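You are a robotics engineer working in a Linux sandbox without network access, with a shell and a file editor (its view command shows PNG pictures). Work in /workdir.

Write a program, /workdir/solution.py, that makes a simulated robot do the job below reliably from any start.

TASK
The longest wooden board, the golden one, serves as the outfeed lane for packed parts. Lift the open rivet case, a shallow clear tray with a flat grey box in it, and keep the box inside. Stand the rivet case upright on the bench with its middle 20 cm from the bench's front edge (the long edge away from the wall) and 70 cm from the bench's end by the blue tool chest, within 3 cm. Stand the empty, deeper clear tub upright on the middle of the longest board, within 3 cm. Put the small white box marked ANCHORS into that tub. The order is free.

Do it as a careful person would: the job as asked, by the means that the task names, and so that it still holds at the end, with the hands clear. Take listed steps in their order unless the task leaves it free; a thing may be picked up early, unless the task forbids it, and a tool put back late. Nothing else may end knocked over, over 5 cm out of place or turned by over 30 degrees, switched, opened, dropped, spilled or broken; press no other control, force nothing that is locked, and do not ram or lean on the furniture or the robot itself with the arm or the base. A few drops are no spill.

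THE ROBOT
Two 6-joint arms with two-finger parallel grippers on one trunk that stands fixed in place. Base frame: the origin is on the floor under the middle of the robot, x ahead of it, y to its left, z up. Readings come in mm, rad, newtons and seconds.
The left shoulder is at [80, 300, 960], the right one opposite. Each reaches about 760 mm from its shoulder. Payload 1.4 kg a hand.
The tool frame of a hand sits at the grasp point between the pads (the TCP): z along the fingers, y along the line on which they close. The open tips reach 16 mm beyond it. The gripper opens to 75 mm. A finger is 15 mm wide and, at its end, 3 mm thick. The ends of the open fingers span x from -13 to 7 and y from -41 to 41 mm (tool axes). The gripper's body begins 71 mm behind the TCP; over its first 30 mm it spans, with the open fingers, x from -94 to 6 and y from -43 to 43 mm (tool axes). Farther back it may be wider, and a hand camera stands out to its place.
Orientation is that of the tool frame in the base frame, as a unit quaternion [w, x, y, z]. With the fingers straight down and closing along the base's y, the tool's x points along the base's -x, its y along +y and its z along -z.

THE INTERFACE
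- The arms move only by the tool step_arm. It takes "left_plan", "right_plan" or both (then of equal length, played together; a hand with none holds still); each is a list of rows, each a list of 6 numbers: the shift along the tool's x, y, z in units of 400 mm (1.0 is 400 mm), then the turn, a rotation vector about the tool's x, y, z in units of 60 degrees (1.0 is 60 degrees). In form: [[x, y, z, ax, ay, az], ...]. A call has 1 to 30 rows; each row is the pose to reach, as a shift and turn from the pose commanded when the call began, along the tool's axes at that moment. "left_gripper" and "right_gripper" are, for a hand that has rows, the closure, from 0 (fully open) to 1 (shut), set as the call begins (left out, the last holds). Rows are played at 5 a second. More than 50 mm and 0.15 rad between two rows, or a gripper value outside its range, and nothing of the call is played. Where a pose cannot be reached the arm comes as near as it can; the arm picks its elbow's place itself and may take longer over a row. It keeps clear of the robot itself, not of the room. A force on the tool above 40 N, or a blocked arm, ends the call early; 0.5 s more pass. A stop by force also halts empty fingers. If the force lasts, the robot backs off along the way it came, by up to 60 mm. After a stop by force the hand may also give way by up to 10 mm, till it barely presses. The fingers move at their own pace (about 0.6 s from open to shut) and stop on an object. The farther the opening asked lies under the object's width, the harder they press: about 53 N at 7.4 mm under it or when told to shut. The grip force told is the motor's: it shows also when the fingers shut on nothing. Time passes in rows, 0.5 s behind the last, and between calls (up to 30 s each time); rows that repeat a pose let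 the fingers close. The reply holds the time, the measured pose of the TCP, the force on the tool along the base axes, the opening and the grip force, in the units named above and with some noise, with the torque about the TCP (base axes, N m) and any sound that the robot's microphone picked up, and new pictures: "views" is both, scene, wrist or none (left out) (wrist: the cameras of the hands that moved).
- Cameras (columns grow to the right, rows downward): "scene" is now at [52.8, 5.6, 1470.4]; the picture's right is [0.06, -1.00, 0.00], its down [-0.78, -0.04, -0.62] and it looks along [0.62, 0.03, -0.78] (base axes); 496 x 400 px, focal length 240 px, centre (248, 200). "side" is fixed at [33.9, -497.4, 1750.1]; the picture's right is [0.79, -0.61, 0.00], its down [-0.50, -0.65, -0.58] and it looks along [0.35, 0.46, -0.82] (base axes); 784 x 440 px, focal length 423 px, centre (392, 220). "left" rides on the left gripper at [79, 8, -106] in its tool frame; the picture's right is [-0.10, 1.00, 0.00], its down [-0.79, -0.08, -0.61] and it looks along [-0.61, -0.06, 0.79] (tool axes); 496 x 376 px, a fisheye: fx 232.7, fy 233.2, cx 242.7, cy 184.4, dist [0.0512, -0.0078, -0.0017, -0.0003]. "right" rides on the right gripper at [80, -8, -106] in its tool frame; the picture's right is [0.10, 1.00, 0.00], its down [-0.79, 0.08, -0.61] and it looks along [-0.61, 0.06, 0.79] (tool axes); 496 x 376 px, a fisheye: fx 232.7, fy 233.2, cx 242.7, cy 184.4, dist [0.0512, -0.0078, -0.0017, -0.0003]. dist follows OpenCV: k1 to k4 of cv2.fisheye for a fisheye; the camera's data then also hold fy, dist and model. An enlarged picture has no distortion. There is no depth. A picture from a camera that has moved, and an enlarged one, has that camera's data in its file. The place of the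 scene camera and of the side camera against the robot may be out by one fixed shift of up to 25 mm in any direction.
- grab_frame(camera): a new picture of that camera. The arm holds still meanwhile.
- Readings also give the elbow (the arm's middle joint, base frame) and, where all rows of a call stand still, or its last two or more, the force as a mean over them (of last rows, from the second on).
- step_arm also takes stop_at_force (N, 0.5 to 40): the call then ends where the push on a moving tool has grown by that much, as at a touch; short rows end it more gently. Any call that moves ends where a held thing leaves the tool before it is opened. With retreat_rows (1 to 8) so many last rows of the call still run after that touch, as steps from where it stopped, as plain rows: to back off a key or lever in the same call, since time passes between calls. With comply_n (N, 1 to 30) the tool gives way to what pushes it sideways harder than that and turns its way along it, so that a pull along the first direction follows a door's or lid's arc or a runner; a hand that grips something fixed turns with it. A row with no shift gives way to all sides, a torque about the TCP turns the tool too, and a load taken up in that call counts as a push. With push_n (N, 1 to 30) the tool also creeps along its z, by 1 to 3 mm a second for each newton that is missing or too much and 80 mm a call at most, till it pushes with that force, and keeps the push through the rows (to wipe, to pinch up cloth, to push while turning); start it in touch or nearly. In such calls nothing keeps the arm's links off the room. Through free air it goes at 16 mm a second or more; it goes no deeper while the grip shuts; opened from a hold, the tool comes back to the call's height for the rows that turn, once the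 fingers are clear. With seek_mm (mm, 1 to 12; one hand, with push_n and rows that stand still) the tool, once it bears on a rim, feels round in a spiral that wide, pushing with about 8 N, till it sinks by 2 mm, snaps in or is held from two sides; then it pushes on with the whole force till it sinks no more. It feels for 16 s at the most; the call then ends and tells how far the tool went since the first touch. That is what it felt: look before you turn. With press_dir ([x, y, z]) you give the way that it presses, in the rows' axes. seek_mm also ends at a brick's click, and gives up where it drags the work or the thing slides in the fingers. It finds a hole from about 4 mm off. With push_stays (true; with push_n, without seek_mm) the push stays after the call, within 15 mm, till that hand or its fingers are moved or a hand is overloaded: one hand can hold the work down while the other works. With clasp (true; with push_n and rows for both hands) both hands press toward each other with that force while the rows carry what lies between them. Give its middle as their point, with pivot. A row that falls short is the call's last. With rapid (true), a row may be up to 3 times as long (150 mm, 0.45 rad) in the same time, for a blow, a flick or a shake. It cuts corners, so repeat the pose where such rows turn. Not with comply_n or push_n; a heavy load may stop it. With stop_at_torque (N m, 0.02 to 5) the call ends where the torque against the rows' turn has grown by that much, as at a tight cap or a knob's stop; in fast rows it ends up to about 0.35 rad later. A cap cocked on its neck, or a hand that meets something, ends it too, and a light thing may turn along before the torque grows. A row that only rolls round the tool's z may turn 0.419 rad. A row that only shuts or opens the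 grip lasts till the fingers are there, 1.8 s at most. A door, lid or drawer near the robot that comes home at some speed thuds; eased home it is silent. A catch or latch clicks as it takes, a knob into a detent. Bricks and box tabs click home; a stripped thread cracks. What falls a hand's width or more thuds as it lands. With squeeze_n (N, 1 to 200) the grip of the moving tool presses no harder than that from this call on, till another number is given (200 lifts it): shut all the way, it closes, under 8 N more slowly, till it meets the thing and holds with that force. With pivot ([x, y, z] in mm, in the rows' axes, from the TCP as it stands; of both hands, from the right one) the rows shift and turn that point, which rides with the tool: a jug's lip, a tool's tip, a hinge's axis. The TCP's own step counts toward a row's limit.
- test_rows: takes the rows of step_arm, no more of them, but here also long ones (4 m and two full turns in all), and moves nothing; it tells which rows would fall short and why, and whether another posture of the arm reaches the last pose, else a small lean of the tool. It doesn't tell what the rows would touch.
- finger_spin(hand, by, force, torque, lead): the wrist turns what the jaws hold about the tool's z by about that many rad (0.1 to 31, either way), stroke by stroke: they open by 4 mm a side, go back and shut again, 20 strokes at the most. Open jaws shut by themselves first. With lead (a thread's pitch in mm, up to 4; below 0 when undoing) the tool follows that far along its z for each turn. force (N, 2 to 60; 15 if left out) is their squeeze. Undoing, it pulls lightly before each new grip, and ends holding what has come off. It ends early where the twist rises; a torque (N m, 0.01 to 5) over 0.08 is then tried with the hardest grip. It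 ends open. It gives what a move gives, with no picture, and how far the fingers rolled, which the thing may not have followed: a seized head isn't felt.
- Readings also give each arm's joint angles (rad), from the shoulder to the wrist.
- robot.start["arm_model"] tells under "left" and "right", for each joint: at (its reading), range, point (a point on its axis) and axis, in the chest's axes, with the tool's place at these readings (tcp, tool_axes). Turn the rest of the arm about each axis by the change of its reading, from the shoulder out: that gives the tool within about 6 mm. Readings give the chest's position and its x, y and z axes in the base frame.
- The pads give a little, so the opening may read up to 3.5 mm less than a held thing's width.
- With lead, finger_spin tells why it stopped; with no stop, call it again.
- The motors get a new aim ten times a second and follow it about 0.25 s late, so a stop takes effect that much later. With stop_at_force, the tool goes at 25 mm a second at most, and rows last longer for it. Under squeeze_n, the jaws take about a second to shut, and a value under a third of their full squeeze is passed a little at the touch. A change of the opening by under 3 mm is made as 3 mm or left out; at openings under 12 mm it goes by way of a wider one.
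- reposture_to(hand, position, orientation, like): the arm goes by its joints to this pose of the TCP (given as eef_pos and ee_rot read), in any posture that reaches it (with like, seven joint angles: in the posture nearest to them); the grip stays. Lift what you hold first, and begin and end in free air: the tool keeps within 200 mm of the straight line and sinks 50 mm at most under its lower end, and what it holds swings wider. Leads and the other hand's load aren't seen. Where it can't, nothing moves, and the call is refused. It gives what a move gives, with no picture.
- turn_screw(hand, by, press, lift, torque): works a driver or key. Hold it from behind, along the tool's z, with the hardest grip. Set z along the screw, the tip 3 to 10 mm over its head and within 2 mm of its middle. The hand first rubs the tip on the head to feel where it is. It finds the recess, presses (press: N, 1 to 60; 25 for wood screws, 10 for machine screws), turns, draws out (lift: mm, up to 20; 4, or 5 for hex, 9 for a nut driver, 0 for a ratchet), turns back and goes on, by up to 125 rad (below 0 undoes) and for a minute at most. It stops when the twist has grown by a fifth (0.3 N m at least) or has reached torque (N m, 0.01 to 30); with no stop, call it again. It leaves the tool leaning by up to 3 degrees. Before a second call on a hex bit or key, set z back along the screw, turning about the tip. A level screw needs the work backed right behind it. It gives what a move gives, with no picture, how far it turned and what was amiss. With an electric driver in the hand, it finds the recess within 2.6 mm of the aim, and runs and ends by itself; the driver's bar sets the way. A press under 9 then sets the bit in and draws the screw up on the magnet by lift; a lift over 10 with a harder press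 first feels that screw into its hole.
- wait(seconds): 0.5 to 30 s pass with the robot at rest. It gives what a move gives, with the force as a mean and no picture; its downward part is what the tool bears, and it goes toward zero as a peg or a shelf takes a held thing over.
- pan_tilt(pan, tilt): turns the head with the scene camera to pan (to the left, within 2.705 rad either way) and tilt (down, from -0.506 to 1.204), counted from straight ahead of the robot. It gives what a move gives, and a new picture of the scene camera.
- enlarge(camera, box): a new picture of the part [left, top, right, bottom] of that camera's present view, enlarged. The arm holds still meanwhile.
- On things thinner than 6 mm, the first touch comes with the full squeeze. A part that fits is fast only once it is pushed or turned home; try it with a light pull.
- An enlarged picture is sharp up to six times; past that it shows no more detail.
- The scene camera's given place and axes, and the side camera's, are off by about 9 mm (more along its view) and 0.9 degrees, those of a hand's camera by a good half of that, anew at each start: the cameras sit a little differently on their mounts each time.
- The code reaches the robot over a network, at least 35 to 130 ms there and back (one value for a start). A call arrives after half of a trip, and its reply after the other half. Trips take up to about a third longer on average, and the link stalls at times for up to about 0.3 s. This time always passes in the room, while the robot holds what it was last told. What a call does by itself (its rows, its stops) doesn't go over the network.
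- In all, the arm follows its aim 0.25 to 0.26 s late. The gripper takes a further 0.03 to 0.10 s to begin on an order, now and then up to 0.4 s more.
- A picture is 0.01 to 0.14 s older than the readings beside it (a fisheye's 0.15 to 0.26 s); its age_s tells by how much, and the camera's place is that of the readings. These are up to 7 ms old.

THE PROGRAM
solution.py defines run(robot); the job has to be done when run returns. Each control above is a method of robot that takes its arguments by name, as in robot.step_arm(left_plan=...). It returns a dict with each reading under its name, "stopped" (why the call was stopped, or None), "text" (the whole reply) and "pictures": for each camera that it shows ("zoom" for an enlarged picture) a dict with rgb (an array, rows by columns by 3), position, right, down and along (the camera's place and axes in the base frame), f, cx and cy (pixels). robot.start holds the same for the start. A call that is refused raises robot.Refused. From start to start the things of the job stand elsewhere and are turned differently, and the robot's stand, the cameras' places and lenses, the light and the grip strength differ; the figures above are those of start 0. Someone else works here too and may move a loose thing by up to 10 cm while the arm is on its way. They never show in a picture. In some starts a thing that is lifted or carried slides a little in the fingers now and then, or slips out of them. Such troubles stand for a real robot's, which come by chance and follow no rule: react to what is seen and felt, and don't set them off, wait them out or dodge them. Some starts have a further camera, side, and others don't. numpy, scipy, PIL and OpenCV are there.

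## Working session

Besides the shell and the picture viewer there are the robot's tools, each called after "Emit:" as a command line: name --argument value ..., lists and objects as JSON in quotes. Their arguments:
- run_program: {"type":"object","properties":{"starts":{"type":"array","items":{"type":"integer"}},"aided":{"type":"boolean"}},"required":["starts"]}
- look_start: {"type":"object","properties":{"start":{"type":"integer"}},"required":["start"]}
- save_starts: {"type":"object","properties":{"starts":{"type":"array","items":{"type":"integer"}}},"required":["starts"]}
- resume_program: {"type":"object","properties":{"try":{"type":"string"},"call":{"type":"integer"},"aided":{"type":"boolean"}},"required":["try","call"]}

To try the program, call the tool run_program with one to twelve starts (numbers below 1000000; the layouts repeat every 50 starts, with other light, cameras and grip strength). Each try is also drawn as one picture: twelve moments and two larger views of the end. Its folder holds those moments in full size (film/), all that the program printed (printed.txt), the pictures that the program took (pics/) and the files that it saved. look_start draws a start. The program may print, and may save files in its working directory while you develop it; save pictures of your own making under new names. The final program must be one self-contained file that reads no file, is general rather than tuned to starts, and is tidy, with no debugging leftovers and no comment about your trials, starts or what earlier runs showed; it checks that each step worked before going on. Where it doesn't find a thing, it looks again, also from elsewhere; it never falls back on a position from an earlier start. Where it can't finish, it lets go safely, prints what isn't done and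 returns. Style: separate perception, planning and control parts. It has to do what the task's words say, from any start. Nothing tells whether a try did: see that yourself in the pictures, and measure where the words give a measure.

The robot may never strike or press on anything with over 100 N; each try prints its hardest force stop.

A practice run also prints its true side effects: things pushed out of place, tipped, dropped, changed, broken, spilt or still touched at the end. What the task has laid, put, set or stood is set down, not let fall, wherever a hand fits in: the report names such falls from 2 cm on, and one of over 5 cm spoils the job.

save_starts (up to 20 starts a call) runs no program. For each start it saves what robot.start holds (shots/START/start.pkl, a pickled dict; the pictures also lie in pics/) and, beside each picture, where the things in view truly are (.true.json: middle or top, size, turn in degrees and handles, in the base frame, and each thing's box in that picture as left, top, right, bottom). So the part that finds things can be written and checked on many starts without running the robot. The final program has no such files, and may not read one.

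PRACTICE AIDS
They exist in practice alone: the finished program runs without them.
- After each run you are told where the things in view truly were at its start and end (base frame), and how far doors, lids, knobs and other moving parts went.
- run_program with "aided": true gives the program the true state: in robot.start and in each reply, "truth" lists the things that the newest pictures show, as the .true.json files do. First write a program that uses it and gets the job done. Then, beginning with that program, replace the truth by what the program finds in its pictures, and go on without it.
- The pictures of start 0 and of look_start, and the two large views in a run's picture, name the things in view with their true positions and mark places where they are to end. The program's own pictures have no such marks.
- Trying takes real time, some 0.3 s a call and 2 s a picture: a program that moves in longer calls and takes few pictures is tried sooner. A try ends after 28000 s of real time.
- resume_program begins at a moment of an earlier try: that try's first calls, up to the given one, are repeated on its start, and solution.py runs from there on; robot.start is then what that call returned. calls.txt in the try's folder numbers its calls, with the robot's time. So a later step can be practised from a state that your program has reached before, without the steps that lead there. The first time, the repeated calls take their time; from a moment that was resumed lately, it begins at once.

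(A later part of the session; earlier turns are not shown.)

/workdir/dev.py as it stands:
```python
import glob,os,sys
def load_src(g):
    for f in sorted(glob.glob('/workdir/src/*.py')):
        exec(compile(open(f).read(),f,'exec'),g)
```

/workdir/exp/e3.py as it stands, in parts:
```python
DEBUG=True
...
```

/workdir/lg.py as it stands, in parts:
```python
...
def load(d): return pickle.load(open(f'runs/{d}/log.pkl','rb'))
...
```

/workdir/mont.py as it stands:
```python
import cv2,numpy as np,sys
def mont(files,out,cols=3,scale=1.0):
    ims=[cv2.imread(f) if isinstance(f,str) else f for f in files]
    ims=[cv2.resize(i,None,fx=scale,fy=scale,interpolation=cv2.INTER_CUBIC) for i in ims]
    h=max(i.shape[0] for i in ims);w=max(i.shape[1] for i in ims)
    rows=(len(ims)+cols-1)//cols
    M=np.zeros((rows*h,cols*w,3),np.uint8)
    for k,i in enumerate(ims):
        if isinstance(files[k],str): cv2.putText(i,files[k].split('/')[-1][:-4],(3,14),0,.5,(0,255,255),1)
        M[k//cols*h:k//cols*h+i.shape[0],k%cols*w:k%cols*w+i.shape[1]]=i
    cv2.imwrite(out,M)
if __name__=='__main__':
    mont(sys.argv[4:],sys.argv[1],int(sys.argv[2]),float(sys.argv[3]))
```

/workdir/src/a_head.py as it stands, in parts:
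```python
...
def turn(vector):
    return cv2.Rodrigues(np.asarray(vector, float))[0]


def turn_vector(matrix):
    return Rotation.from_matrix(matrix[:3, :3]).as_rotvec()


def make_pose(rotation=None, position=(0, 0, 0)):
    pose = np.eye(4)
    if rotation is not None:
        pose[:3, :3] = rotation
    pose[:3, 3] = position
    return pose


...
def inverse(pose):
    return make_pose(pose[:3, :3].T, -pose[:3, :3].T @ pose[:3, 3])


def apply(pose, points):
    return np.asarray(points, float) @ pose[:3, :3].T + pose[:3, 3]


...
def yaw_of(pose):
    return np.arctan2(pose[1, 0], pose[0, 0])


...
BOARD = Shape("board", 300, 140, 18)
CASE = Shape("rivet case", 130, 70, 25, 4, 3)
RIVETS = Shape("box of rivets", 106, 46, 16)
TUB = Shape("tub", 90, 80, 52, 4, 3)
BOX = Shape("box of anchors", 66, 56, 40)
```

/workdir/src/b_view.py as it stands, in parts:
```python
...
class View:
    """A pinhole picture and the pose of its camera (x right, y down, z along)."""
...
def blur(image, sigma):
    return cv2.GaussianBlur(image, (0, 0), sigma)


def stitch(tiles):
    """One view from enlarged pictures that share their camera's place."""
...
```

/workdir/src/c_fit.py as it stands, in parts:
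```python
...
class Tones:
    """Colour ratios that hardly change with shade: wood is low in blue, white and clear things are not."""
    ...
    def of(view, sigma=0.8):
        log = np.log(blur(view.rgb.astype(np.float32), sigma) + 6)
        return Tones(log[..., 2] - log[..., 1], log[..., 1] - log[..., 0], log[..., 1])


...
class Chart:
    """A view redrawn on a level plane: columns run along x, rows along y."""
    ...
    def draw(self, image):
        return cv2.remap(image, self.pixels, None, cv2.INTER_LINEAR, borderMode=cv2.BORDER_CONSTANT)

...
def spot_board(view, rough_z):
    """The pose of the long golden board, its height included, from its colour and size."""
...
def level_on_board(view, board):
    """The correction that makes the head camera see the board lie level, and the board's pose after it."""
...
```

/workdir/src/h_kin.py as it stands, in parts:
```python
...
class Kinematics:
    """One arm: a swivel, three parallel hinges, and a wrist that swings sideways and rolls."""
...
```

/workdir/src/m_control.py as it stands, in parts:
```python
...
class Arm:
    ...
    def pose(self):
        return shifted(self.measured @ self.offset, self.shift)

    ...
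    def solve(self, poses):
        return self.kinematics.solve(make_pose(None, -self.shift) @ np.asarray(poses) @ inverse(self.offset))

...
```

```bash
cd /workdir && cat > t7.py <<'EOF'
import dev,lg,sys,glob
dev.load_src(globals());DEBUG=False
for d in sorted(glob.glob('runs/004_*')):
    d=d.split('/')[1]
    L=lg.load(d)
    print(d,len(L), [ (n[:6]) for n,_,_ in L].count('enlarg'))
    for n,kw,r in L:
        if n=='note:servo': print('   ',kw['errs'])
L=lg.load('004_start1')
for n,kw,r in L: print(n, {k:(v if k not in('left_plan','right_plan','measured','errs') else len(v)) for k,v in kw.items()}, r.get('time_s'), list(r.get('pictures',{})), 'truth' in r)
EOF
python3 t7.py; ls runs/004_start1 runs/004_start1/*/ | head -80
```

```text
004_start1 64 12
    [[-1.4, 0.2, 0.2], [0.0, -1.0, -0.5], [0.2, 0.6, -0.7], [0.5, -1.2, 3.4]]
    [[0.0, 0.7, -0.4], [-0.1, 0.5, -0.5], [0.3, -0.3, 1.1], [0.6, 0.3, 0.5]]
    [[-0.6, 3.1, -3.6], [0.9, -0.8, -0.3], [0.5, 0.1, -1.5], [-0.5, -0.0, 1.5]]
    [[1.9, 0.1, 0.0], [0.2, 0.3, -3.1], [-1.9, 1.2, -2.6], [-0.8, 0.4, 1.6]]
    [[0.2, 0.3, -0.4], [-0.8, -0.9, -0.5], [0.7, -0.5, 1.2], [-0.1, 1.0, 0.7]]
    [[-0.1, 0.9, 2.1], [-0.6, 0.1, 1.7], [0.2, -0.4, -1.3], [-0.4, 0.1, 2.2]]
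004_start10 64 12
    [[2.2, 0.5, 0.2], [2.4, -0.9, -0.4], [-2.3, 1.0, -0.9], [0.2, -0.6, -1.0]]
    [[1.2, -1.1, -0.5], [0.3, 0.5, 0.7], [-0.7, -0.1, 0.5], [-0.4, 0.2, 0.4]]
    [[-0.8, 0.1, -0.8], [-0.7, -0.4, 0.1], [-0.8, -0.6, 1.1], [1.1, 0.2, 0.6]]
    [[0.9, 0.1, 3.7], [0.8, 0.3, -0.6], [0.3, -0.6, -2.0], [-0.3, 0.7, -1.7]]
    [[0.9, -0.1, 1.5], [-0.9, 0.3, -1.0], [-1.0, -0.6, -0.5], [-0.8, -0.5, -0.5]]
    [[0.8, 0.6, -2.0], [0.0, 0.4, -0.9], [1.7, -1.4, 2.4], [0.6, -0.2, 2.6]]
004_start11 64 12
    [[-0.9, -0.8, -1.5], [1.4, -1.1, -0.0], [-0.3, 0.7, -0.1], [-0.5, -0.8, -0.0]]
    [[-1.6, 0.4, -0.4], [4.5, 0.4, 6.9], [-1.5, -0.7, -3.7], [-2.6, 0.9, -4.1]]
    [[1.8, 1.6, -2.3], [1.0, 0.6, 0.7], [-0.3, -0.2, 1.3], [-0.5, -0.3, 1.5]]
    [[2.0, -1.7, -2.1], [-0.3, 1.6, -3.1], [-2.3, -0.4, -4.1], [1.2, -0.3, 1.5]]
    [[0.6, -0.1, -1.3], [-0.3, -0.3, -0.9], [-0.7, -0.2, -0.3], [2.2, -1.7, 6.2]]
    [[0.7, 1.8, -7.5], [-0.4, 0.8, -0.3], [0.4, -0.0, -0.0], [0.3, -0.0, -1.9]]
004_start13 64 12
    [[2.5, -0.4, 0.2], [0.5, 0.2, -1.2], [-1.6, 0.2, -0.4], [0.3, -0.3, 1.5]]
    [[0.2, 1.0, 0.5], [-1.3, 0.4, -0.0], [-0.7, -0.3, 0.2], [0.9, 0.1, 0.3]]
    [[-0.5, -0.6, -0.5], [0.6, 0.3, 0.4], [-0.5, -0.5, -0.8], [-0.3, 0.2, 0.3]]
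    [[-1.4, 0.9, -1.0], [2.9, -0.0, -0.8], [-0.9, -0.1, -1.4], [-1.6, 0.2, -0.7]]
    [[1.6, 0.7, 0.9], [-0.2, -0.5, -0.0], [-0.8, -0.1, -0.2], [-0.4, 0.4, -0.0]]
    [[-0.8, -0.1, 1.5], [0.6, -0.8, 0.5], [-0.1, -0.0, -1.8], [0.9, 0.4, -0.2]]
004_start17 64 12
    [[0.7, 1.4, 0.1], [0.2, -1.7, 0.6], [-1.8, 1.1, -1.0], [0.6, -1.6, 0.3]]
    [[-0.5, -2.3, -0.7], [0.3, 0.7, -0.7], [0.1, 0.3, -0.3], [0.0, -0.4, -0.2]]
    [[-0.1, 0.7, -1.0], [-0.3, 0.4, -0.8], [2.3, -1.2, 3.8], [-2.1, 1.5, -2.9]]
    [[2.8, 0.9, 0.6], [1.7, -0.4, -0.7], [0.8, 0.0, -1.4], [0.1, -0.1, -1.3]]
    [[-1.3, 0.5, 0.8], [-0.2, 1.2, -0.0], [-1.4, 1.0, -0.3], [3.2, -1.6, -0.1]]
    [[-2.0, 1.8, -0.3], [0.5, 0.0, 1.2], [0.2, -0.7, 0.9], [-0.8, 0.6, 0.3]]
004_start3 64 12
    [[3.0, 0.9, 0.7], [-2.4, 0.5, -3.7], [0.9, -0.6, 0.7], [1.1, 0.3, 0.0]]
    [[1.7, -0.8, 0.8], [0.0, 0.2, -0.5], [0.0, -0.1, -0.5], [0.0, -0.2, -0.4]]
    [[-0.8, 1.6, -0.7], [0.6, -0.9, -1.7], [0.3, -0.9, 3.6], [-0.6, -0.1, 0.8]]
    [[4.4, -1.2, 0.0], [-3.5, 1.5, -4.6], [-1.1, -0.9, 0.7], [1.1, 0.5, 1.9]]
    [[0.6, -0.2, -1.1], [-0.7, 0.2, -0.4], [0.5, -0.2, 0.2], [-0.6, 0.2, -0.3]]
    [[0.2, -0.2, 0.6], [0.1, 0.0, 0.1], [-0.6, 0.3, -1.4], [-0.7, -0.3, -0.5]]
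004_start4 64 12
    [[0.7, 0.9, 0.6], [1.7, -0.5, -1.9], [0.7, -0.5, -2.1], [-0.1, 0.1, 2.6]]
    [[-0.3, -0.9, 1.3], [-1.0, 0.2, -0.5], [-0.8, 0.3, -0.8], [0.3, 0.2, -3.2]]
    [[0.0, -0.8, 0.4], [0.4, 0.6, 0.4], [-1.1, 0.9, 0.0], [-0.7, -0.1, -0.7]]
    [[1.8, 1.9, 0.3], [0.2, -0.6, -0.8], [-1.2, 0.4, -0.2], [-0.7, 0.5, -0.3]]
    [[0.6, -2.5, 0.6], [-0.9, 0.8, -0.8], [-0.7, -0.1, -1.2], [0.1, 0.5, -1.1]]
    [[-0.2, 0.1, 1.3], [1.5, -0.2, -0.4], [-0.6, 0.2, -0.6], [-0.6, 0.2, -0.5]]
004_start5 1 0
004_start6 62 12
    [[-0.7, -1.0, 0.0], [0.7, -0.4, 0.3], [0.3, 1.2, -0.9], [-0.3, -0.6, -0.7]]
    [[-0.7, 0.6, -1.4], [0.5, 0.2, -0.4], [0.4, -0.2, 2.6], [0.8, -0.4, -0.9]]
    [[1.9, 1.1, -0.3], [0.8, -1.1, -0.3], [-0.8, 0.2, 0.6], [-1.4, -1.6, 0.8]]
    [[2.7, -0.6, 3.7], [-1.1, 0.5, -2.2], [-0.9, -0.5, -3.3], [0.2, -0.6, -0.3]]
    [[-1.9, -0.8, -1.0], [0.4, 1.2, 0.3], [0.0, -1.5, -0.1], [0.5, -0.0, 0.3]]
    [[0.6, 2.0, 0.1], [0.1, 0.1, 0.7], [1.1, -0.6, 0.3], [1.1, 1.5, -1.9]]
004_start8 66 14
    [[2.0, 5.0, -3.6], [0.2, 0.7, 4.3], [0.4, 0.3, 1.6], [-0.2, 0.3, -1.8]]
    [[-0.1, -0.3, 2.5], [-0.7, -0.1, -0.4], [-0.7, 0.3, -0.1], [2.3, -1.0, -0.5]]
    [[-0.5, 0.8, -0.7], [0.1, -0.3, 0.4], [0.3, -0.1, 0.2], [0.6, 0.7, 0.5]]
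    [[0.1, 2.2, -5.6], [1.3, -1.1, -2.0], [0.9, -0.6, 0.9], [-0.1, 0.0, -0.3]]
    [[0.5, -0.5, 1.9], [-0.8, 0.4, 1.0], [-0.6, -0.9, 1.0], [-0.3, 0.2, 0.3]]
    [[0.1, 0.2, 0.1], [0.4, 0.1, -0.2], [1.3, -0.6, 0.5], [1.1, -0.3, 0.6]]
start {} 0.0 ['scene', 'right', 'left', 'side'] True
step_arm {'left_plan': 7} 2.0 [] True
step_arm {'left_plan': 23} 7.3 [] True
step_arm {'right_plan': 7} 9.3 [] True
step_arm {'right_plan': 22} 14.3 [] True
pan_tilt {'pan': 0.2, 'tilt': 0.85} 15.7 ['scene'] True
note:scan {} None [] False
enlarge {'camera': 'scene', 'box': [160, 161, 268, 248]} None ['zoom'] True
enlarge {'camera': 'scene', 'box': [160, 208, 268, 295]} None ['zoom'] True
enlarge {'camera': 'scene', 'box': [257, 161, 365, 248]} None ['zoom'] True
enlarge {'camera': 'scene', 'box': [257, 208, 365, 295]} None ['zoom'] True
enlarge {'camera': 'scene', 'box': [354, 161, 462, 248]} None ['zoom'] True
enlarge {'camera': 'scene', 'box': [354, 208, 462, 295]} None ['zoom'] True
note:end {} None [] False
step_arm {'left_plan': 22} 22.2 [] True
step_arm {'left_plan': 11} 25.1 [] True
note:fing {'side': 'left', 'measured': 4, 'opening': 75.0} None [] False
enlarge {'camera': 'left', 'box': [153, 120, 333, 220]} None ['zoom'] True
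enlarge {'camera': 'left', 'box': [53, 0, 433, 240]} None ['zoom'] True
step_arm {'left_plan': 5, 'left_gripper': 0.4666666666666667} 27.4 [] True
note:fing {'side': 'left', 'measured': 4, 'opening': 40.0} None [] False
enlarge {'camera': 'left', 'box': [153, 120, 333, 220]} None ['zoom'] True
step_arm {'left_plan': 5, 'left_gripper': 0.0} 29.4 [] True
step_arm {'left_plan': 4} 30.8 [] True
step_arm {'left_plan': 2} 31.8 [] True
step_arm {'left_plan': 2} 32.9 [] True
step_arm {'left_plan': 2} 34.1 [] True
note:servo {'errs': 4} None [] False
step_arm {'left_plan': 3} 35.5 [] True
step_arm {'left_plan': 2} 36.5 [] True
step_arm {'left_plan': 2} 37.6 [] True
step_arm {'left_plan': 2} 38.6 [] True
note:servo {'errs': 4} None [] False
step_arm {'left_plan': 3} 39.8 [] True
step_arm {'left_plan': 3} 41.1 [] True
step_arm {'left_plan': 2} 42.1 [] True
step_arm {'left_plan': 2} 43.2 [] True
note:servo {'errs': 4} None [] False
step_arm {'left_plan': 12} 46.2 [] True
step_arm {'right_plan': 23} 51.5 [] True
step_arm {'right_plan': 12} 54.5 [] True
note:fing {'side': 'right', 'measured': 4, 'opening': 75.0} None [] False
enlarge {'camera': 'right', 'box': [153, 120, 333, 220]} None ['zoom'] True
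enlarge {'camera': 'right', 'box': [53, 0, 433, 240]} None ['zoom'] True
step_arm {'right_plan': 5, 'right_gripper': 0.4666666666666667} 56.6 [] True
note:fing {'side': 'right', 'measured': 4, 'opening': 40.0} None [] False
enlarge {'camera': 'right', 'box': [153, 120, 333, 220]} None ['zoom'] True
step_arm {'right_plan': 5, 'right_gripper': 0.0} 58.7 [] True
step_arm {'right_plan': 4} 60.3 [] True
step_arm {'right_plan': 2} 61.3 [] True
step_arm {'right_plan': 3} 62.5 [] True
step_arm {'right_plan': 3} 63.8 [] True
note:servo {'errs': 4} None [] False
step_arm {'right_plan': 3} 65.0 [] True
step_arm {'right_plan': 2} 66.0 [] True
step_arm {'right_plan': 2} 67.0 [] True
step_arm {'right_plan': 2} 68.1 [] True
note:servo {'errs': 4} None [] False
step_arm {'right_plan': 3} 69.3 [] True
step_arm {'right_plan': 2} 70.3 [] True
step_arm {'right_plan': 2} 71.4 [] True
step_arm {'right_plan': 2} 72.4 [] True
note:servo {'errs': 4} None [] False
step_arm {'right_plan': 13} 75.9 [] True
runs/004_start1:
calls.txt
film
film.png
log.pkl
pics
printed.txt
solution.py

runs/004_start1/film/:
00_0s.png
01_7s.png
02_16s.png
03_22s.png
04_27s.png
05_33s.png
06_46s.png
07_51s.png
08_57s.png
09_63s.png
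10_76s.png
11_76s.png

runs/004_start1/pics/:
000_left.json
000_left.png
000_right.json
000_right.png
000_scene.json
000_scene.png
000_side.json
000_side.png
007_scene.json
007_scene.png
008_zoom.json
008_zoom.png
009_zoom.json
009_zoom.png
010_zoom.json
010_zoom.png
011_zoom.json
011_zoom.png
012_zoom.json
012_zoom.png
013_zoom.json
013_zoom.png
017_zoom.json
017_zoom.png
018_zoom.json
018_zoom.png
021_zoom.json
021_zoom.png
042_zoom.json
042_zoom.png
043_zoom.json
043_zoom.png
046_zoom.json
046_zoom.png
```

```bash
cd /workdir && cat > t8.py <<'EOF'
import dev,lg,sys,glob
dev.load_src(globals());DEBUG=False
np.set_printoptions(precision=2,suppress=True,linewidth=200)
def meas(r,s):
    w,x,y,z=r[s+'_ee_rot'];return make_pose(Rotation.from_quat([x,y,z,w]).as_matrix(),r[s+'_eef_pos'])
for d in ['004_start11','004_start3']:
    L=lg.load(d);S=L[0][2]
    for s in ('left','right'):
        K=Kinematics(S,s);cmd=meas(S,s);qp=K.solve([cmd])[0][0];cp=qp
        print(d,s)
        for n,kw,r in L:
            if n=='step_arm' and s+'_plan' in kw:
                row=np.array(kw[s+'_plan'][-1]);cmd=cmd@make_pose(turn(row[3:]*np.radians(60)),row[:3]*400)
                qc=K.solve([cmd])[0][0];q=K.solve([meas(r,s)])[0][0]
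                print(len(kw[s+'_plan']),'dcmd',np.degrees(qc-cp),'moved',np.degrees(q-qp),'lag',np.degrees(qc-q));qp=q;cp=qc
EOF
python3 t8.py | head -48
```

```text
004_start11 left
7 dcmd [  0.    -3.02 -27.67  31.09   0.     0.  ] moved [ -0.02  -3.27 -27.18  30.68   0.     0.1 ] lag [ 0.02  0.25 -0.49  0.41 -0.   -0.1 ]
22 dcmd [-68.61 -15.27   1.2  -11.48   0.62  -0.7 ] moved [-68.48 -14.62   0.88 -11.02   0.62  -1.08] lag [-0.11 -0.4  -0.17 -0.05  0.    0.28]
23 dcmd [69.16  1.32 -5.3   1.11 -0.75  0.73] moved [68.84  0.63 -4.69  0.82 -0.57  1.28] lag [ 0.21  0.3  -0.77  0.24 -0.18 -0.27]
15 dcmd [ 11.64  41.43 -36.11   7.23   3.56  10.65] moved [ 11.63  40.88 -36.37   7.09   3.24   9.96] lag [ 0.23  0.85 -0.51  0.38  0.14  0.43]
5 dcmd [0. 0. 0. 0. 0. 0.] moved [ 0.09  0.16 -0.18  0.13 -0.01 -0.02] lag [ 0.14  0.68 -0.33  0.25  0.15  0.45]
5 dcmd [0. 0. 0. 0. 0. 0.] moved [-0.02  0.13 -0.22  0.21  0.01  0.22] lag [ 0.16  0.55 -0.11  0.05  0.14  0.23]
4 dcmd [-0.85  4.86 -1.92 -2.45 -0.   -0.15] moved [-0.38  4.42 -0.93 -2.61  0.25  0.07] lag [-0.31  1.   -1.1   0.22 -0.11  0.01]
2 dcmd [-0.2   0.15 -0.59  0.43 -0.32 -0.17] moved [-0.03  0.27 -0.76  0.02 -0.03 -0.04] lag [-0.49  0.88 -0.94  0.62 -0.4  -0.13]
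2 dcmd [-0.17 -1.39  0.93  0.24 -0.22 -0.14] moved [-0.37  0.05 -0.11  0.56 -0.53 -0.17] lag [-0.29 -0.57  0.11  0.31 -0.09 -0.1 ]
2 dcmd [ 0.72 -0.17  0.28 -0.47  0.54  0.03] moved [ 0.35  0.16 -0.3   0.21  0.38 -0.05] lag [ 0.08 -0.9   0.69 -0.37  0.06 -0.01]
3 dcmd [-1.59 -5.06 10.54 -5.81 -0.52 -1.03] moved [-1.27 -5.09 10.66 -5.52 -0.41 -0.75] lag [-0.24 -0.86  0.57 -0.66 -0.05 -0.29]
2 dcmd [ 0.05  0.04 -1.62 -0.29  0.05 -0.19] moved [-0.08 -0.4  -0.86 -0.85  0.07 -0.37] lag [-0.11 -0.43 -0.2  -0.09 -0.07 -0.11]
4 dcmd [ 0.32  1.74  1.51  0.97 -0.03  0.72] moved [ 0.21  0.41  1.6   0.22 -0.04  0.61] lag [ 0.    0.91 -0.29  0.65 -0.06 -0.01]
3 dcmd [-0.32  0.03 -0.77  0.34  0.02 -0.54] moved [-0.19  0.47 -0.7   0.93 -0.06 -0.17] lag [-0.12  0.46 -0.36  0.07  0.02 -0.38]
4 dcmd [ 1.56  2.49 -8.87  5.7   0.48  1.38] moved [ 1.27  2.54 -9.13  5.62  0.57  0.7 ] lag [ 0.18  0.42 -0.1   0.15 -0.07  0.29]
3 dcmd [ 0.17 -1.77  0.16  0.08 -0.11  0.3 ] moved [ 0.13 -0.21 -0.37  0.33 -0.04  0.12] lag [ 0.22 -1.15  0.42 -0.11 -0.15  0.47]
2 dcmd [ 0.05 -0.29  0.62 -0.24 -0.1   0.18] moved [ 0.02 -0.21  0.2   0.1  -0.19  0.4 ] lag [ 0.25 -1.22  0.85 -0.45 -0.06  0.25]
2 dcmd [ 0.02 -0.07  0.43 -0.35  0.07 -0.86] moved [ 0.15 -0.3   0.45 -0.34  0.24 -0.35] lag [ 0.12 -0.99  0.82 -0.46 -0.23 -0.25]
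15 dcmd [-11.73 -43.24  36.73  -6.25  -3.09 -10.8 ] moved [-11.45 -43.54  36.96  -6.13  -3.19 -11.02] lag [-0.16 -0.69  0.6  -0.58 -0.13 -0.03]
004_start11 right
7 dcmd [  0.    -3.08 -27.8   31.28  -0.     0.  ] moved [  0.05  -3.53 -27.01  30.88   0.12   0.16] lag [-0.04  0.44 -0.79  0.4  -0.12 -0.16]
22 dcmd [-68.56 -15.21  -0.06 -11.59  -0.6    0.12] moved [-68.38 -14.5   -1.09 -10.56  -0.61   0.04] lag [-0.22 -0.27  0.24 -0.62 -0.11 -0.07]
22 dcmd [69.13  1.48 -4.38  0.08  0.75  0.07] moved [68.79  1.35 -4.31 -0.43  0.85 -0.02] lag [ 0.13 -0.14  0.18 -0.12 -0.21  0.01]
16 dcmd [-22.79  45.13 -41.63   8.9   -7.61 -21.54] moved [-22.32  43.57 -39.5    7.73  -7.49 -21.32] lag [-0.34  1.42 -1.95  1.05 -0.32 -0.22]
5 dcmd [0. 0. 0. 0. 0. 0.] moved [ 0.    0.81 -1.56  0.85  0.04 -0.01] lag [-0.34  0.61 -0.39  0.2  -0.37 -0.21]
5 dcmd [0. 0. 0. 0. 0. 0.] moved [-0.05 -0.03  0.07 -0.09 -0.16 -0.02] lag [-0.3   0.64 -0.46  0.3  -0.2  -0.19]
4 dcmd [ 1.32  5.76 -3.62 -3.1   0.22  1.65] moved [ 0.68  5.   -2.34 -3.11 -0.11  1.08] lag [ 0.34  1.4  -1.74  0.3   0.12  0.39]
3 dcmd [ 0.21 -0.02  0.    1.52  0.31  0.03] moved [ 0.33  0.66 -1.08  1.59  0.16  0.11] lag [ 0.23  0.72 -0.66  0.24  0.27  0.31]
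3 dcmd [-0.68 -1.67  1.6  -0.75  0.15 -0.61] moved [-0.25 -0.27  0.69 -0.19  0.12 -0.29] lag [-0.2  -0.68  0.25 -0.32  0.3  -0.02]
3 dcmd [ 0.57 -0.41 -1.06 -0.47  0.03  0.61] moved [ 0.24 -0.46 -0.36 -0.66  0.28  0.4 ] lag [ 0.14 -0.63 -0.45 -0.12  0.06  0.19]
3 dcmd [ 0.65 -5.89 13.24 -6.27 -0.02  0.52] moved [ 0.8  -5.43 12.06 -6.01  0.36  0.59] lag [-0.01 -1.08  0.72 -0.38 -0.32  0.11]
2 dcmd [-0.33 -0.45  0.47 -0.26 -0.38 -0.21] moved [-0.27 -0.31  0.42 -0.17 -0.57 -0.06] lag [-0.08 -1.23  0.77 -0.48 -0.13 -0.03]
2 dcmd [ 0.18 -0.15  0.05 -0.09  0.63 -0.01] moved [ 0.22 -0.19  0.17 -0.07  0.64  0.13] lag [-0.11 -1.18  0.65 -0.5  -0.15 -0.17]
2 dcmd [-0.06  0.05 -1.22 -0.02 -0.43 -0.  ] moved [-0.1  -0.25 -0.92 -0.14 -0.14 -0.  ] lag [-0.08 -0.88  0.34 -0.38 -0.44 -0.17]
3 dcmd [ -1.22   6.33 -10.36   8.14  -0.68  -1.3 ] moved [ -1.09   5.35 -10.77   8.15  -0.97  -1.22] lag [-0.21  0.1   0.76 -0.39 -0.15 -0.25]
4 dcmd [-0.13 -2.58  0.57 -0.74  0.29 -0.09] moved [-0.09 -1.53  1.03 -0.82  0.16 -0.26] lag [-0.25 -0.95  0.3  -0.31 -0.02 -0.08]
2 dcmd [-0.04  1.28 -0.57  0.35  0.13  0.37] moved [-0.04  0.21 -0.41  0.04  0.09  0.19] lag [-0.25  0.13  0.14 -0.01  0.02  0.1 ]
2 dcmd [-0.    0.03 -0.06  0.14  0.04 -0.01] moved [-0.03 -0.08  0.57 -0.35 -0.06  0.08] lag [-0.22  0.23 -0.5   0.49  0.12  0.  ]
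16 dcmd [ 22.02 -48.79  43.69  -7.04   6.96  20.78] moved [ 21.61 -48.14  42.85  -6.09   6.67  20.37] lag [ 0.19 -0.42  0.34 -0.45  0.41  0.4 ]
004_start3 left
7 dcmd [  0.01  -2.98 -27.61  30.99  -0.     0.01] moved [  0.01  -3.33 -27.08  30.64   0.12   0.01] lag [ 0.    0.35 -0.53  0.35 -0.12  0.  ]
22 dcmd [-68.81 -15.07   0.02 -11.67  -0.73   0.73] moved [-68.47 -14.29  -0.35 -10.98  -0.31   0.99] lag [-0.34 -0.43 -0.16 -0.34 -0.53 -0.26]
22 dcmd [69.18  1.36 -4.36  1.06 -0.14 -0.7 ] moved [68.58  0.84 -3.86  0.73 -0.84 -0.96] lag [ 0.26  0.09 -0.66 -0.01  0.16 -0.  ]
13 dcmd [  4.75  36.54 -28.88   4.29   2.21   4.7 ] moved [  4.92  35.82 -28.61   3.84   2.02   4.45] lag [ 0.08  0.82 -0.93  0.44  0.34  0.25]
5 dcmd [0. 0. 0. 0. 0. 0.] moved [ 0.1   0.15 -0.18  0.04  0.19  0.42] lag [-0.01  0.67 -0.75  0.4   0.15 -0.17]
5 dcmd [0. 0. 0. 0. 0. 0.] moved [ 0.01  0.43 -0.66  0.6   0.09  0.  ] lag [-0.02  0.24 -0.09 -0.2   0.07 -0.17]
4 dcmd [-0.82  4.89 -1.93 -2.84 -0.98 -0.05] moved [-0.7   4.69 -1.82 -2.8  -0.46 -0.06] lag [-0.14  0.44 -0.2  -0.24 -0.45 -0.16]Exception ignored on flushing sys.stdout:
BrokenPipeError: [Errno 32] Broken pipe
```

```bash
cd /workdir && cat > t9.py <<'EOF'
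import dev,lg,sys,glob,pickle
from mont import mont
dev.load_src(globals());DEBUG=False
np.set_printoptions(precision=2,suppress=True,linewidth=200)
out={};ims=[]
for d in sorted(glob.glob('runs/004_*')):
    d=d.split('/')[1]
    L=lg.load(d)
    if len(L)<5: continue
    names=[n for n,_,_ in L]
    base=View.of(L[names.index('pan_tilt')][2]['pictures']['scene'])
    truth={t['name']:t for t in L[names.index('pan_tilt')][2]['truth']}
    tiles=[View.of(r['pictures']['zoom']) for n,kw,r in L[names.index('note:scan')+1:names.index('note:end')]]
    V=stitch(tiles)
    b=spot_board(base,930)
    corr,fit=level_on_board(V,b)
    tb=truth['oak sign board']
    print(d,V.size,round(V.f),'lean',np.degrees(turn_vector(corr)),'sup %.2f seen %.2f'%(fit.support,fit.seen),'err',fit.pose[:3,3]-np.array(tb['centre'])+[0,0,9],'yaw %.2f'%np.degrees(yaw_of(fit.pose)))
    out[d]=dict(base=vars(base),V=vars(V),truth=truth)
    ims.append(np.ascontiguousarray(V.rgb[...,::-1]))
pickle.dump(out,open('scans.pkl','wb'))
mont(ims[:4],'view/scans.png',2,.6)
EOF
python3 t9.py
```

```text
004_start1 (1388, 616) 997 lean [ 0.78 -0.2   0.  ] sup 0.89 seen 1.00 err [  1.74  -1.21 -14.13] yaw 89.25
004_start10 (1396, 625) 999 lean [0.01 0.21 0.  ] sup 0.66 seen 1.00 err [-18.9   -4.07  -8.58] yaw 89.39
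004_start11 (1331, 563) 1003 lean [-0.41  0.05  0.  ] sup 0.84 seen 1.00 err [  1.97  -0.83 -11.76] yaw 90.28
004_start13 (1415, 623) 1000 lean [-0.17  0.04  0.  ] sup 0.85 seen 1.00 err [-5.43  0.32 11.05] yaw 89.84
004_start17 (1416, 619) 998 lean [0.16 0.21 0.  ] sup 0.68 seen 1.00 err [  6.73  -3.88 -11.44] yaw 89.64
004_start3 (1305, 563) 998 lean [-0.5  -0.74  0.  ] sup 0.67 seen 1.00 err [ 1.1   1.16 -1.79] yaw 88.62
004_start4 (1397, 620) 994 lean [ 0.64 -0.73  0.  ] sup 0.71 seen 1.00 err [ 0.42  3.44 -5.04] yaw 90.05
004_start6 (1392, 604) 999 lean [-0.5   0.37  0.  ] sup 0.76 seen 1.00 err [ 10.81 -10.95 -11.95] yaw 89.98
004_start8 (1460, 642) 996 lean [ 1.08 -0.16  0.  ] sup 0.85 seen 1.00 err [-6.79  9.31  1.11] yaw 89.49
```

View /workdir/view/scans.png

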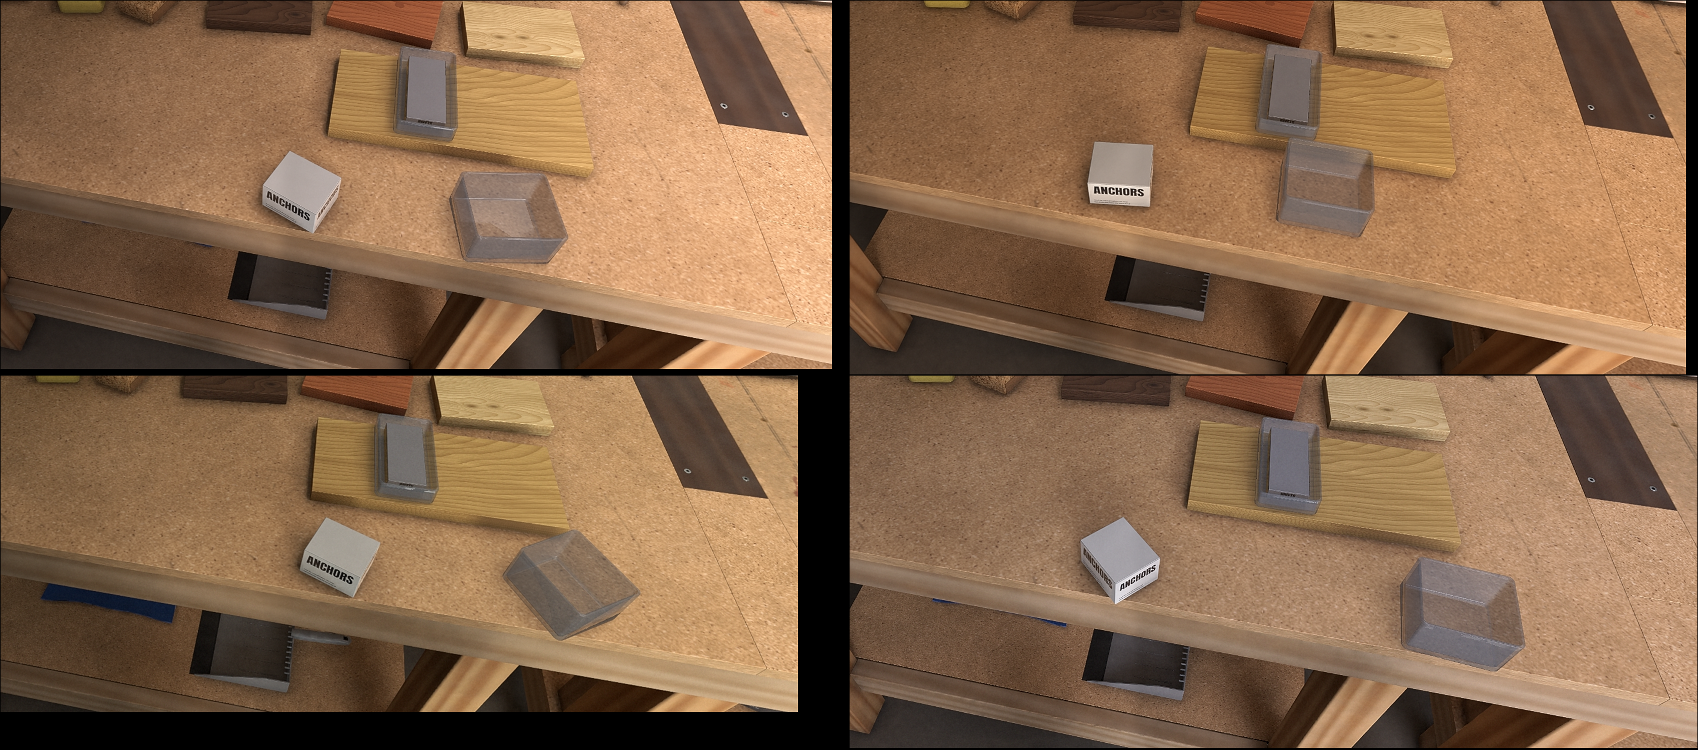

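```bash
cd /workdir && cat > t10.py <<'EOF'
import dev,lg,sys,glob,pickle
from mont import mont
dev.load_src(globals());DEBUG=False
np.set_printoptions(precision=2,suppress=True,linewidth=250)
S=pickle.load(open('scans.pkl','rb'))
ims=[];ch=[]
for d,e in S.items():
    base,V=View(**e['base']),View(**e['V'])
    corr,fit=level_on_board(V,spot_board(base,930))
    V.pose=corr@V.pose;base.pose=corr@base.pose
    bx,by,z=fit.pose[:3,3]
    ims.append(np.ascontiguousarray(base.rgb[...,::-1]))
    c=Chart(V,z,(bx-300,by-300),(bx-100,by+480),1.0)
    ch.append(np.ascontiguousarray(c.draw(V.rgb)[...,::-1]))
mont(ims[:6],'view/bases.png',3,1.2)
mont(ch,'view/fronts.png',9,1)
EOF
python3 t10.py
```

```text
(no output)
```

View /workdir/view/bases.png

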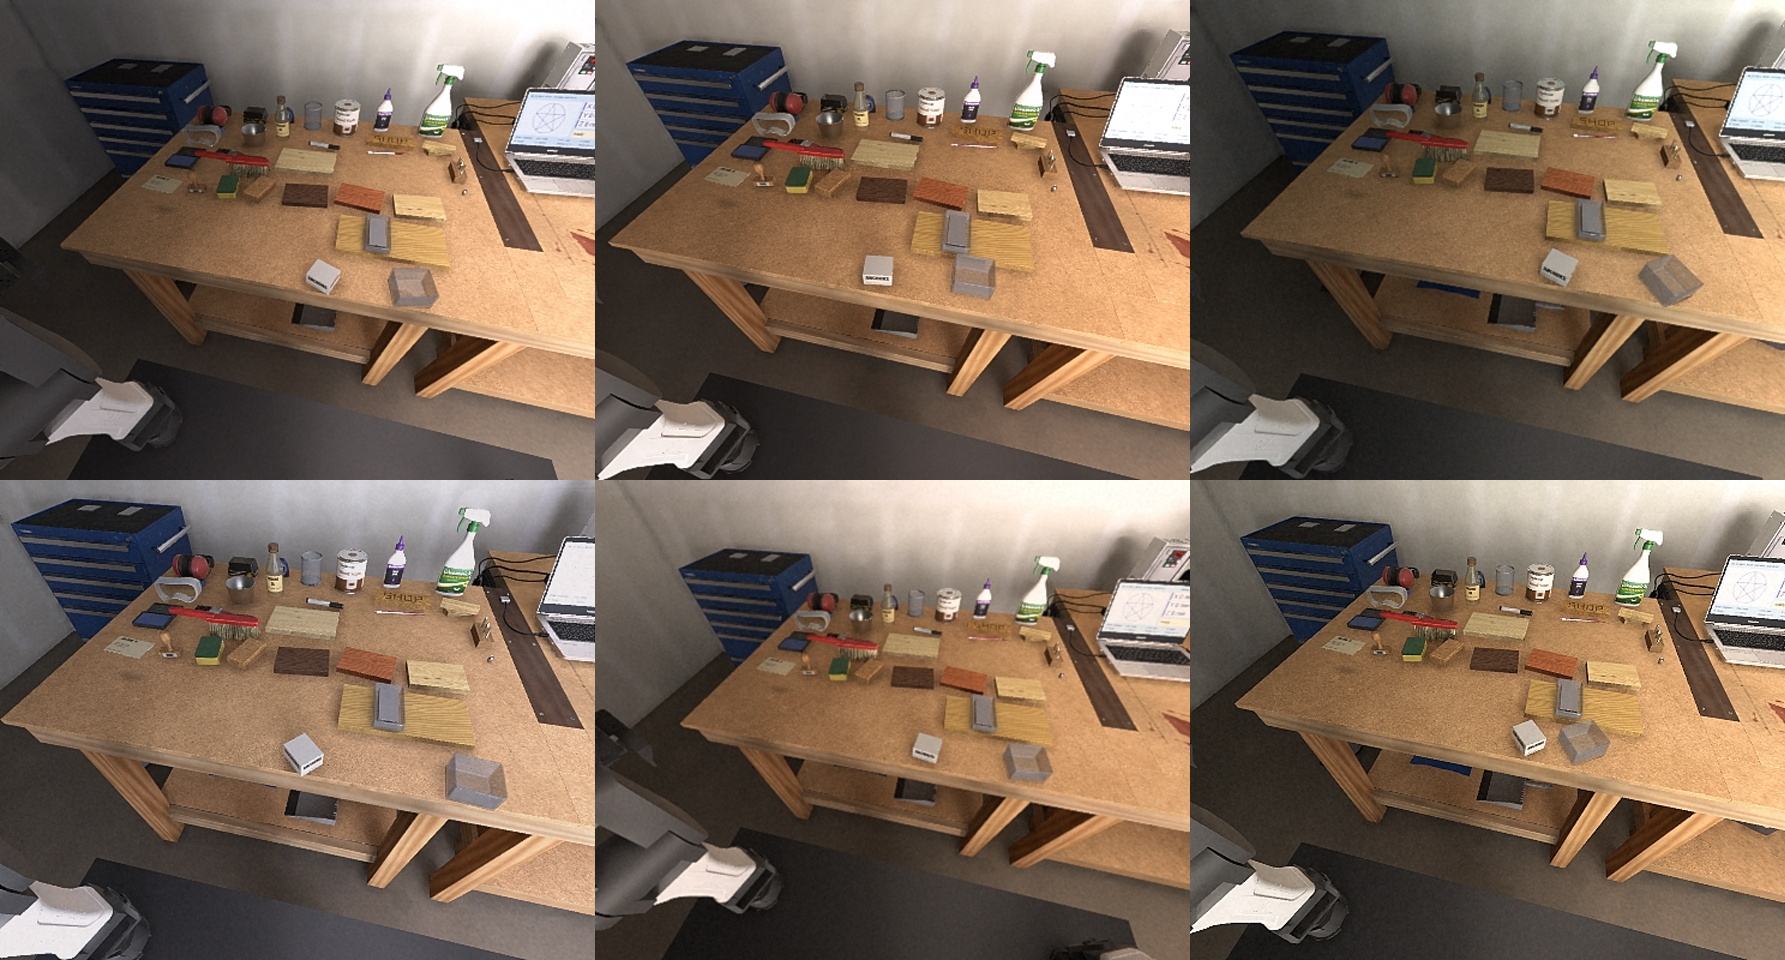

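View /workdir/view/fronts.png

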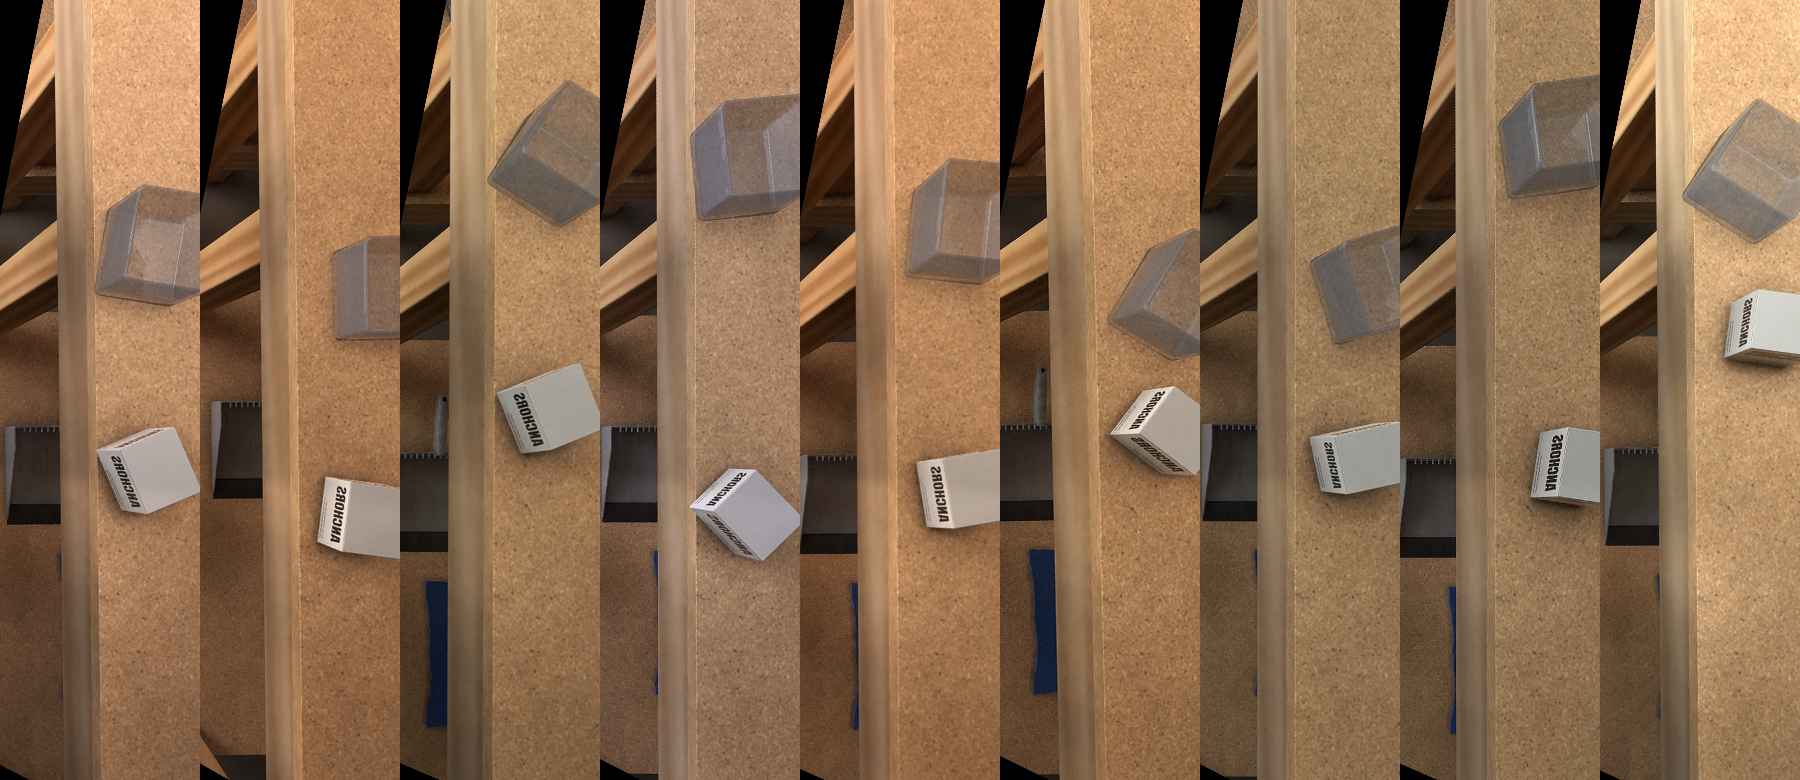

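```bash
cd /workdir && sed -i 's/CASE = Shape("rivet case", 130, 70, 25, 4, 3)/CASE = Shape("rivet case", 130, 70, 25, 4, 4)/; s/TUB = Shape("tub", 90, 80, 52, 4, 3)/TUB = Shape("tub", 90, 80, 52, 4, 4)/' src/a_head.py && cat > src/c_gbench.py <<'EOF'


def strongest_step(chart, image, slopes, half):
    """The line x = x0 + slope * (y - y0) across which a chart rises most: a point on it, its slope and the rise."""
    rows, columns = image.shape
    kernel = np.r_[-np.ones(half), 0, np.ones(half)] / half
    best = (None, 0.0, 0.0)
    for slope in slopes:
        shear = np.array([[1, slope, -slope * (rows - 1) / 2], [0, 1, 0]])
        flags = cv2.INTER_LINEAR | cv2.WARP_INVERSE_MAP
        seen = cv2.warpAffine(chart.valid.astype(np.float32), shear, (columns, rows), flags=flags) > 0.99
        values = np.ma.array(cv2.warpAffine(image, shear, (columns, rows), flags=flags), mask=~seen)
        profile = np.where(seen.mean(0) > 0.3, np.ma.median(values, 0).filled(0), np.nan)
        rise = np.nan_to_num(np.correlate(profile, kernel, "same"))
        rise[:half] = rise[-half:] = 0
        if rise.max() > best[2]:
            best = (chart.points[rows // 2, rise.argmax()], slope, rise.max())
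    return best
EOF
cat > t11.py <<'EOF'
import dev,lg,sys,glob,pickle,time
from mont import mont
dev.load_src(globals());DEBUG=False
np.set_printoptions(precision=2,suppress=True,linewidth=250)
S=pickle.load(open('scans.pkl','rb'))
ims=[];ch=[]
for d,e in S.items():
    base,V=View(**e['base']),View(**e['V'])
    corr,fit=level_on_board(V,spot_board(base,930))
    V.pose=corr@V.pose;base.pose=corr@base.pose
    bx,by,z=fit.pose[:3,3]
    t=time.time()
    c=Chart(V,z,(bx-320,by-300),(bx-80,by+480),1.0)
    light=c.draw(Tones.of(V,.5).light)
    tex=np.abs(cv2.GaussianBlur(light,(0,0),.7,sigmaY=1)-cv2.GaussianBlur(light,(0,0),.7,sigmaY=3))
    tex=np.log(cv2.blur(tex,(1,15))+1e-3)
    p,s,r=strongest_step(c,tex,np.radians(np.arange(-3,3.01,.25)),8)
    med=np.median(tex,0)
    Ti=inverse(fit.pose)
    print(d,'front',apply(Ti,p)[:2],'slope %.2f'%np.degrees(s),'board %.2f'%(90-np.degrees(yaw_of(fit.pose))),'rise %.2f'%r,'t %.1f'%(time.time()-t))
    print(med[::6])
    c=Chart(base,z,(bx-150,by+500),(bx+200,by+1300),2.0)
    tn=Tones.of(base,.5)
    ch.append(np.ascontiguousarray(c.draw(base.rgb)[...,::-1]))
mont(ch,'view/ends.png',9,1)
EOF
python3 t11.py
```

```text
004_start1 front [ 87.32 206.16] slope 0.75 board 0.75 rise 0.95 t 0.2
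[-5.48 -4.26 -4.51 -4.22 -4.25 -4.31 -4.12 -3.98 -3.97 -3.97 -3.99 -4.04 -4.07 -4.52 -5.5  -5.6  -5.65 -5.59 -5.28 -4.78 -4.17 -4.06 -4.09 -4.13 -4.09 -4.17 -4.1  -4.16 -4.07 -4.1  -4.18 -4.27 -4.18 -4.18 -4.09 -4.14 -4.22 -4.22 -4.09 -4.18]
004_start10 front [ 86.68 312.94] slope 0.25 board 0.61 rise 1.21 t 0.2
[-5.52 -5.43 -4.16 -4.41 -4.21 -4.21 -4.23 -4.05 -4.04 -4.02 -4.02 -4.04 -4.07 -4.21 -5.41 -5.58 -5.73 -5.66 -5.32 -4.9  -4.22 -4.11 -4.08 -3.99 -4.08 -4.17 -3.99 -4.1  -4.16 -4.12 -4.26 -4.29 -4.14 -4.26 -4.2  -4.16 -4.16 -4.21 -4.06 -4.12]
004_start11 front [ 91.   206.56] slope -0.25 board -0.28 rise 0.85 t 0.2
[-4.5  -4.41 -4.21 -4.15 -4.2  -4.18 -4.2  -4.05 -3.77 -3.79 -3.74 -3.85 -5.32 -5.41 -5.45 -5.49 -5.48 -5.26 -5.02 -4.27 -4.17 -4.11 -4.09 -4.14 -4.03 -4.03 -4.08 -4.07 -4.08 -4.19 -4.19 -4.16 -4.24 -4.2  -4.24 -4.23 -4.06 -4.17 -4.28 -4.27]
004_start13 front [ 89.42 206.25] slope 0.25 board 0.16 rise 0.93 t 0.2
[-3.76 -4.36 -4.3  -4.28 -4.21 -4.1  -4.09 -4.04 -4.03 -4.06 -3.98 -3.97 -3.92 -5.08 -5.5  -5.53 -5.56 -5.48 -5.08 -4.65 -4.16 -4.12 -4.1  -4.14 -4.06 -4.05 -3.94 -4.07 -4.   -4.15 -4.13 -4.12 -4.13 -4.03 -4.13 -4.09 -4.11 -4.16 -4.21 -4.11]
004_start17 front [ 88.7  205.57] slope 0.50 board 0.36 rise 0.88 t 0.2
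[-4.48 -4.47 -4.23 -4.44 -4.23 -4.11 -4.   -3.95 -4.04 -4.08 -3.99 -4.   -3.88 -5.27 -5.53 -5.55 -5.52 -5.5  -5.18 -4.79 -4.23 -4.12 -4.27 -4.16 -4.2  -4.14 -4.08 -4.11 -4.11 -4.14 -4.2  -4.23 -4.22 -4.19 -4.25 -4.15 -4.18 -4.31 -4.18 -4.31]
004_start3 front [ 85.05 206.11] slope 1.25 board 1.38 rise 0.85 t 0.2
[-4.58 -4.27 -4.19 -4.05 -4.1  -4.1  -4.04 -3.99 -3.84 -3.67 -3.75 -4.09 -5.   -5.31 -5.4  -5.47 -5.38 -5.24 -5.07 -4.76 -4.28 -4.08 -4.11 -4.02 -4.01 -4.06 -3.95 -4.06 -4.03 -4.04 -3.99 -4.16 -4.07 -4.06 -4.08 -4.08 -4.06 -4.   -4.09 -4.09]
004_start4 front [ 90.18 205.92] slope 0.00 board -0.05 rise 0.89 t 0.2
[-4.06 -4.5  -4.25 -4.35 -4.3  -4.24 -4.13 -3.94 -3.92 -4.03 -3.95 -3.96 -3.89 -5.04 -5.43 -5.35 -5.38 -5.36 -5.06 -4.48 -4.12 -4.03 -4.03 -4.1  -4.11 -4.08 -4.09 -4.17 -4.13 -4.1  -4.17 -4.14 -4.24 -4.17 -4.21 -4.05 -4.12 -4.12 -4.21 -4.14]
004_start6 front [ 89.94 206.03] slope 0.00 board 0.02 rise 0.97 t 0.2
[-4.45 -4.44 -4.38 -4.39 -4.12 -4.12 -4.02 -3.96 -4.02 -3.95 -3.93 -3.9  -3.92 -5.53 -5.64 -5.71 -5.71 -5.64 -5.09 -4.73 -4.1  -4.08 -4.07 -4.16 -4.19 -4.07 -4.03 -4.06 -3.96 -4.01 -4.05 -4.11 -4.14 -4.07 -4.12 -4.06 -4.05 -4.15 -4.16 -4.1 ]
004_start8 front [ 88.17 207.79] slope 0.75 board 0.51 rise 0.92 t 0.2
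[-5.65 -4.43 -4.5  -4.28 -4.39 -4.2  -4.03 -4.   -4.06 -4.03 -4.   -4.06 -4.07 -5.01 -5.75 -5.83 -5.88 -5.74 -5.2  -4.75 -4.17 -4.19 -4.16 -4.2  -4.18 -4.07 -4.1  -4.13 -4.11 -4.12 -4.13 -4.15 -4.13 -4.13 -4.14 -4.17 -4.24 -4.22 -4.18 -4.28]
```

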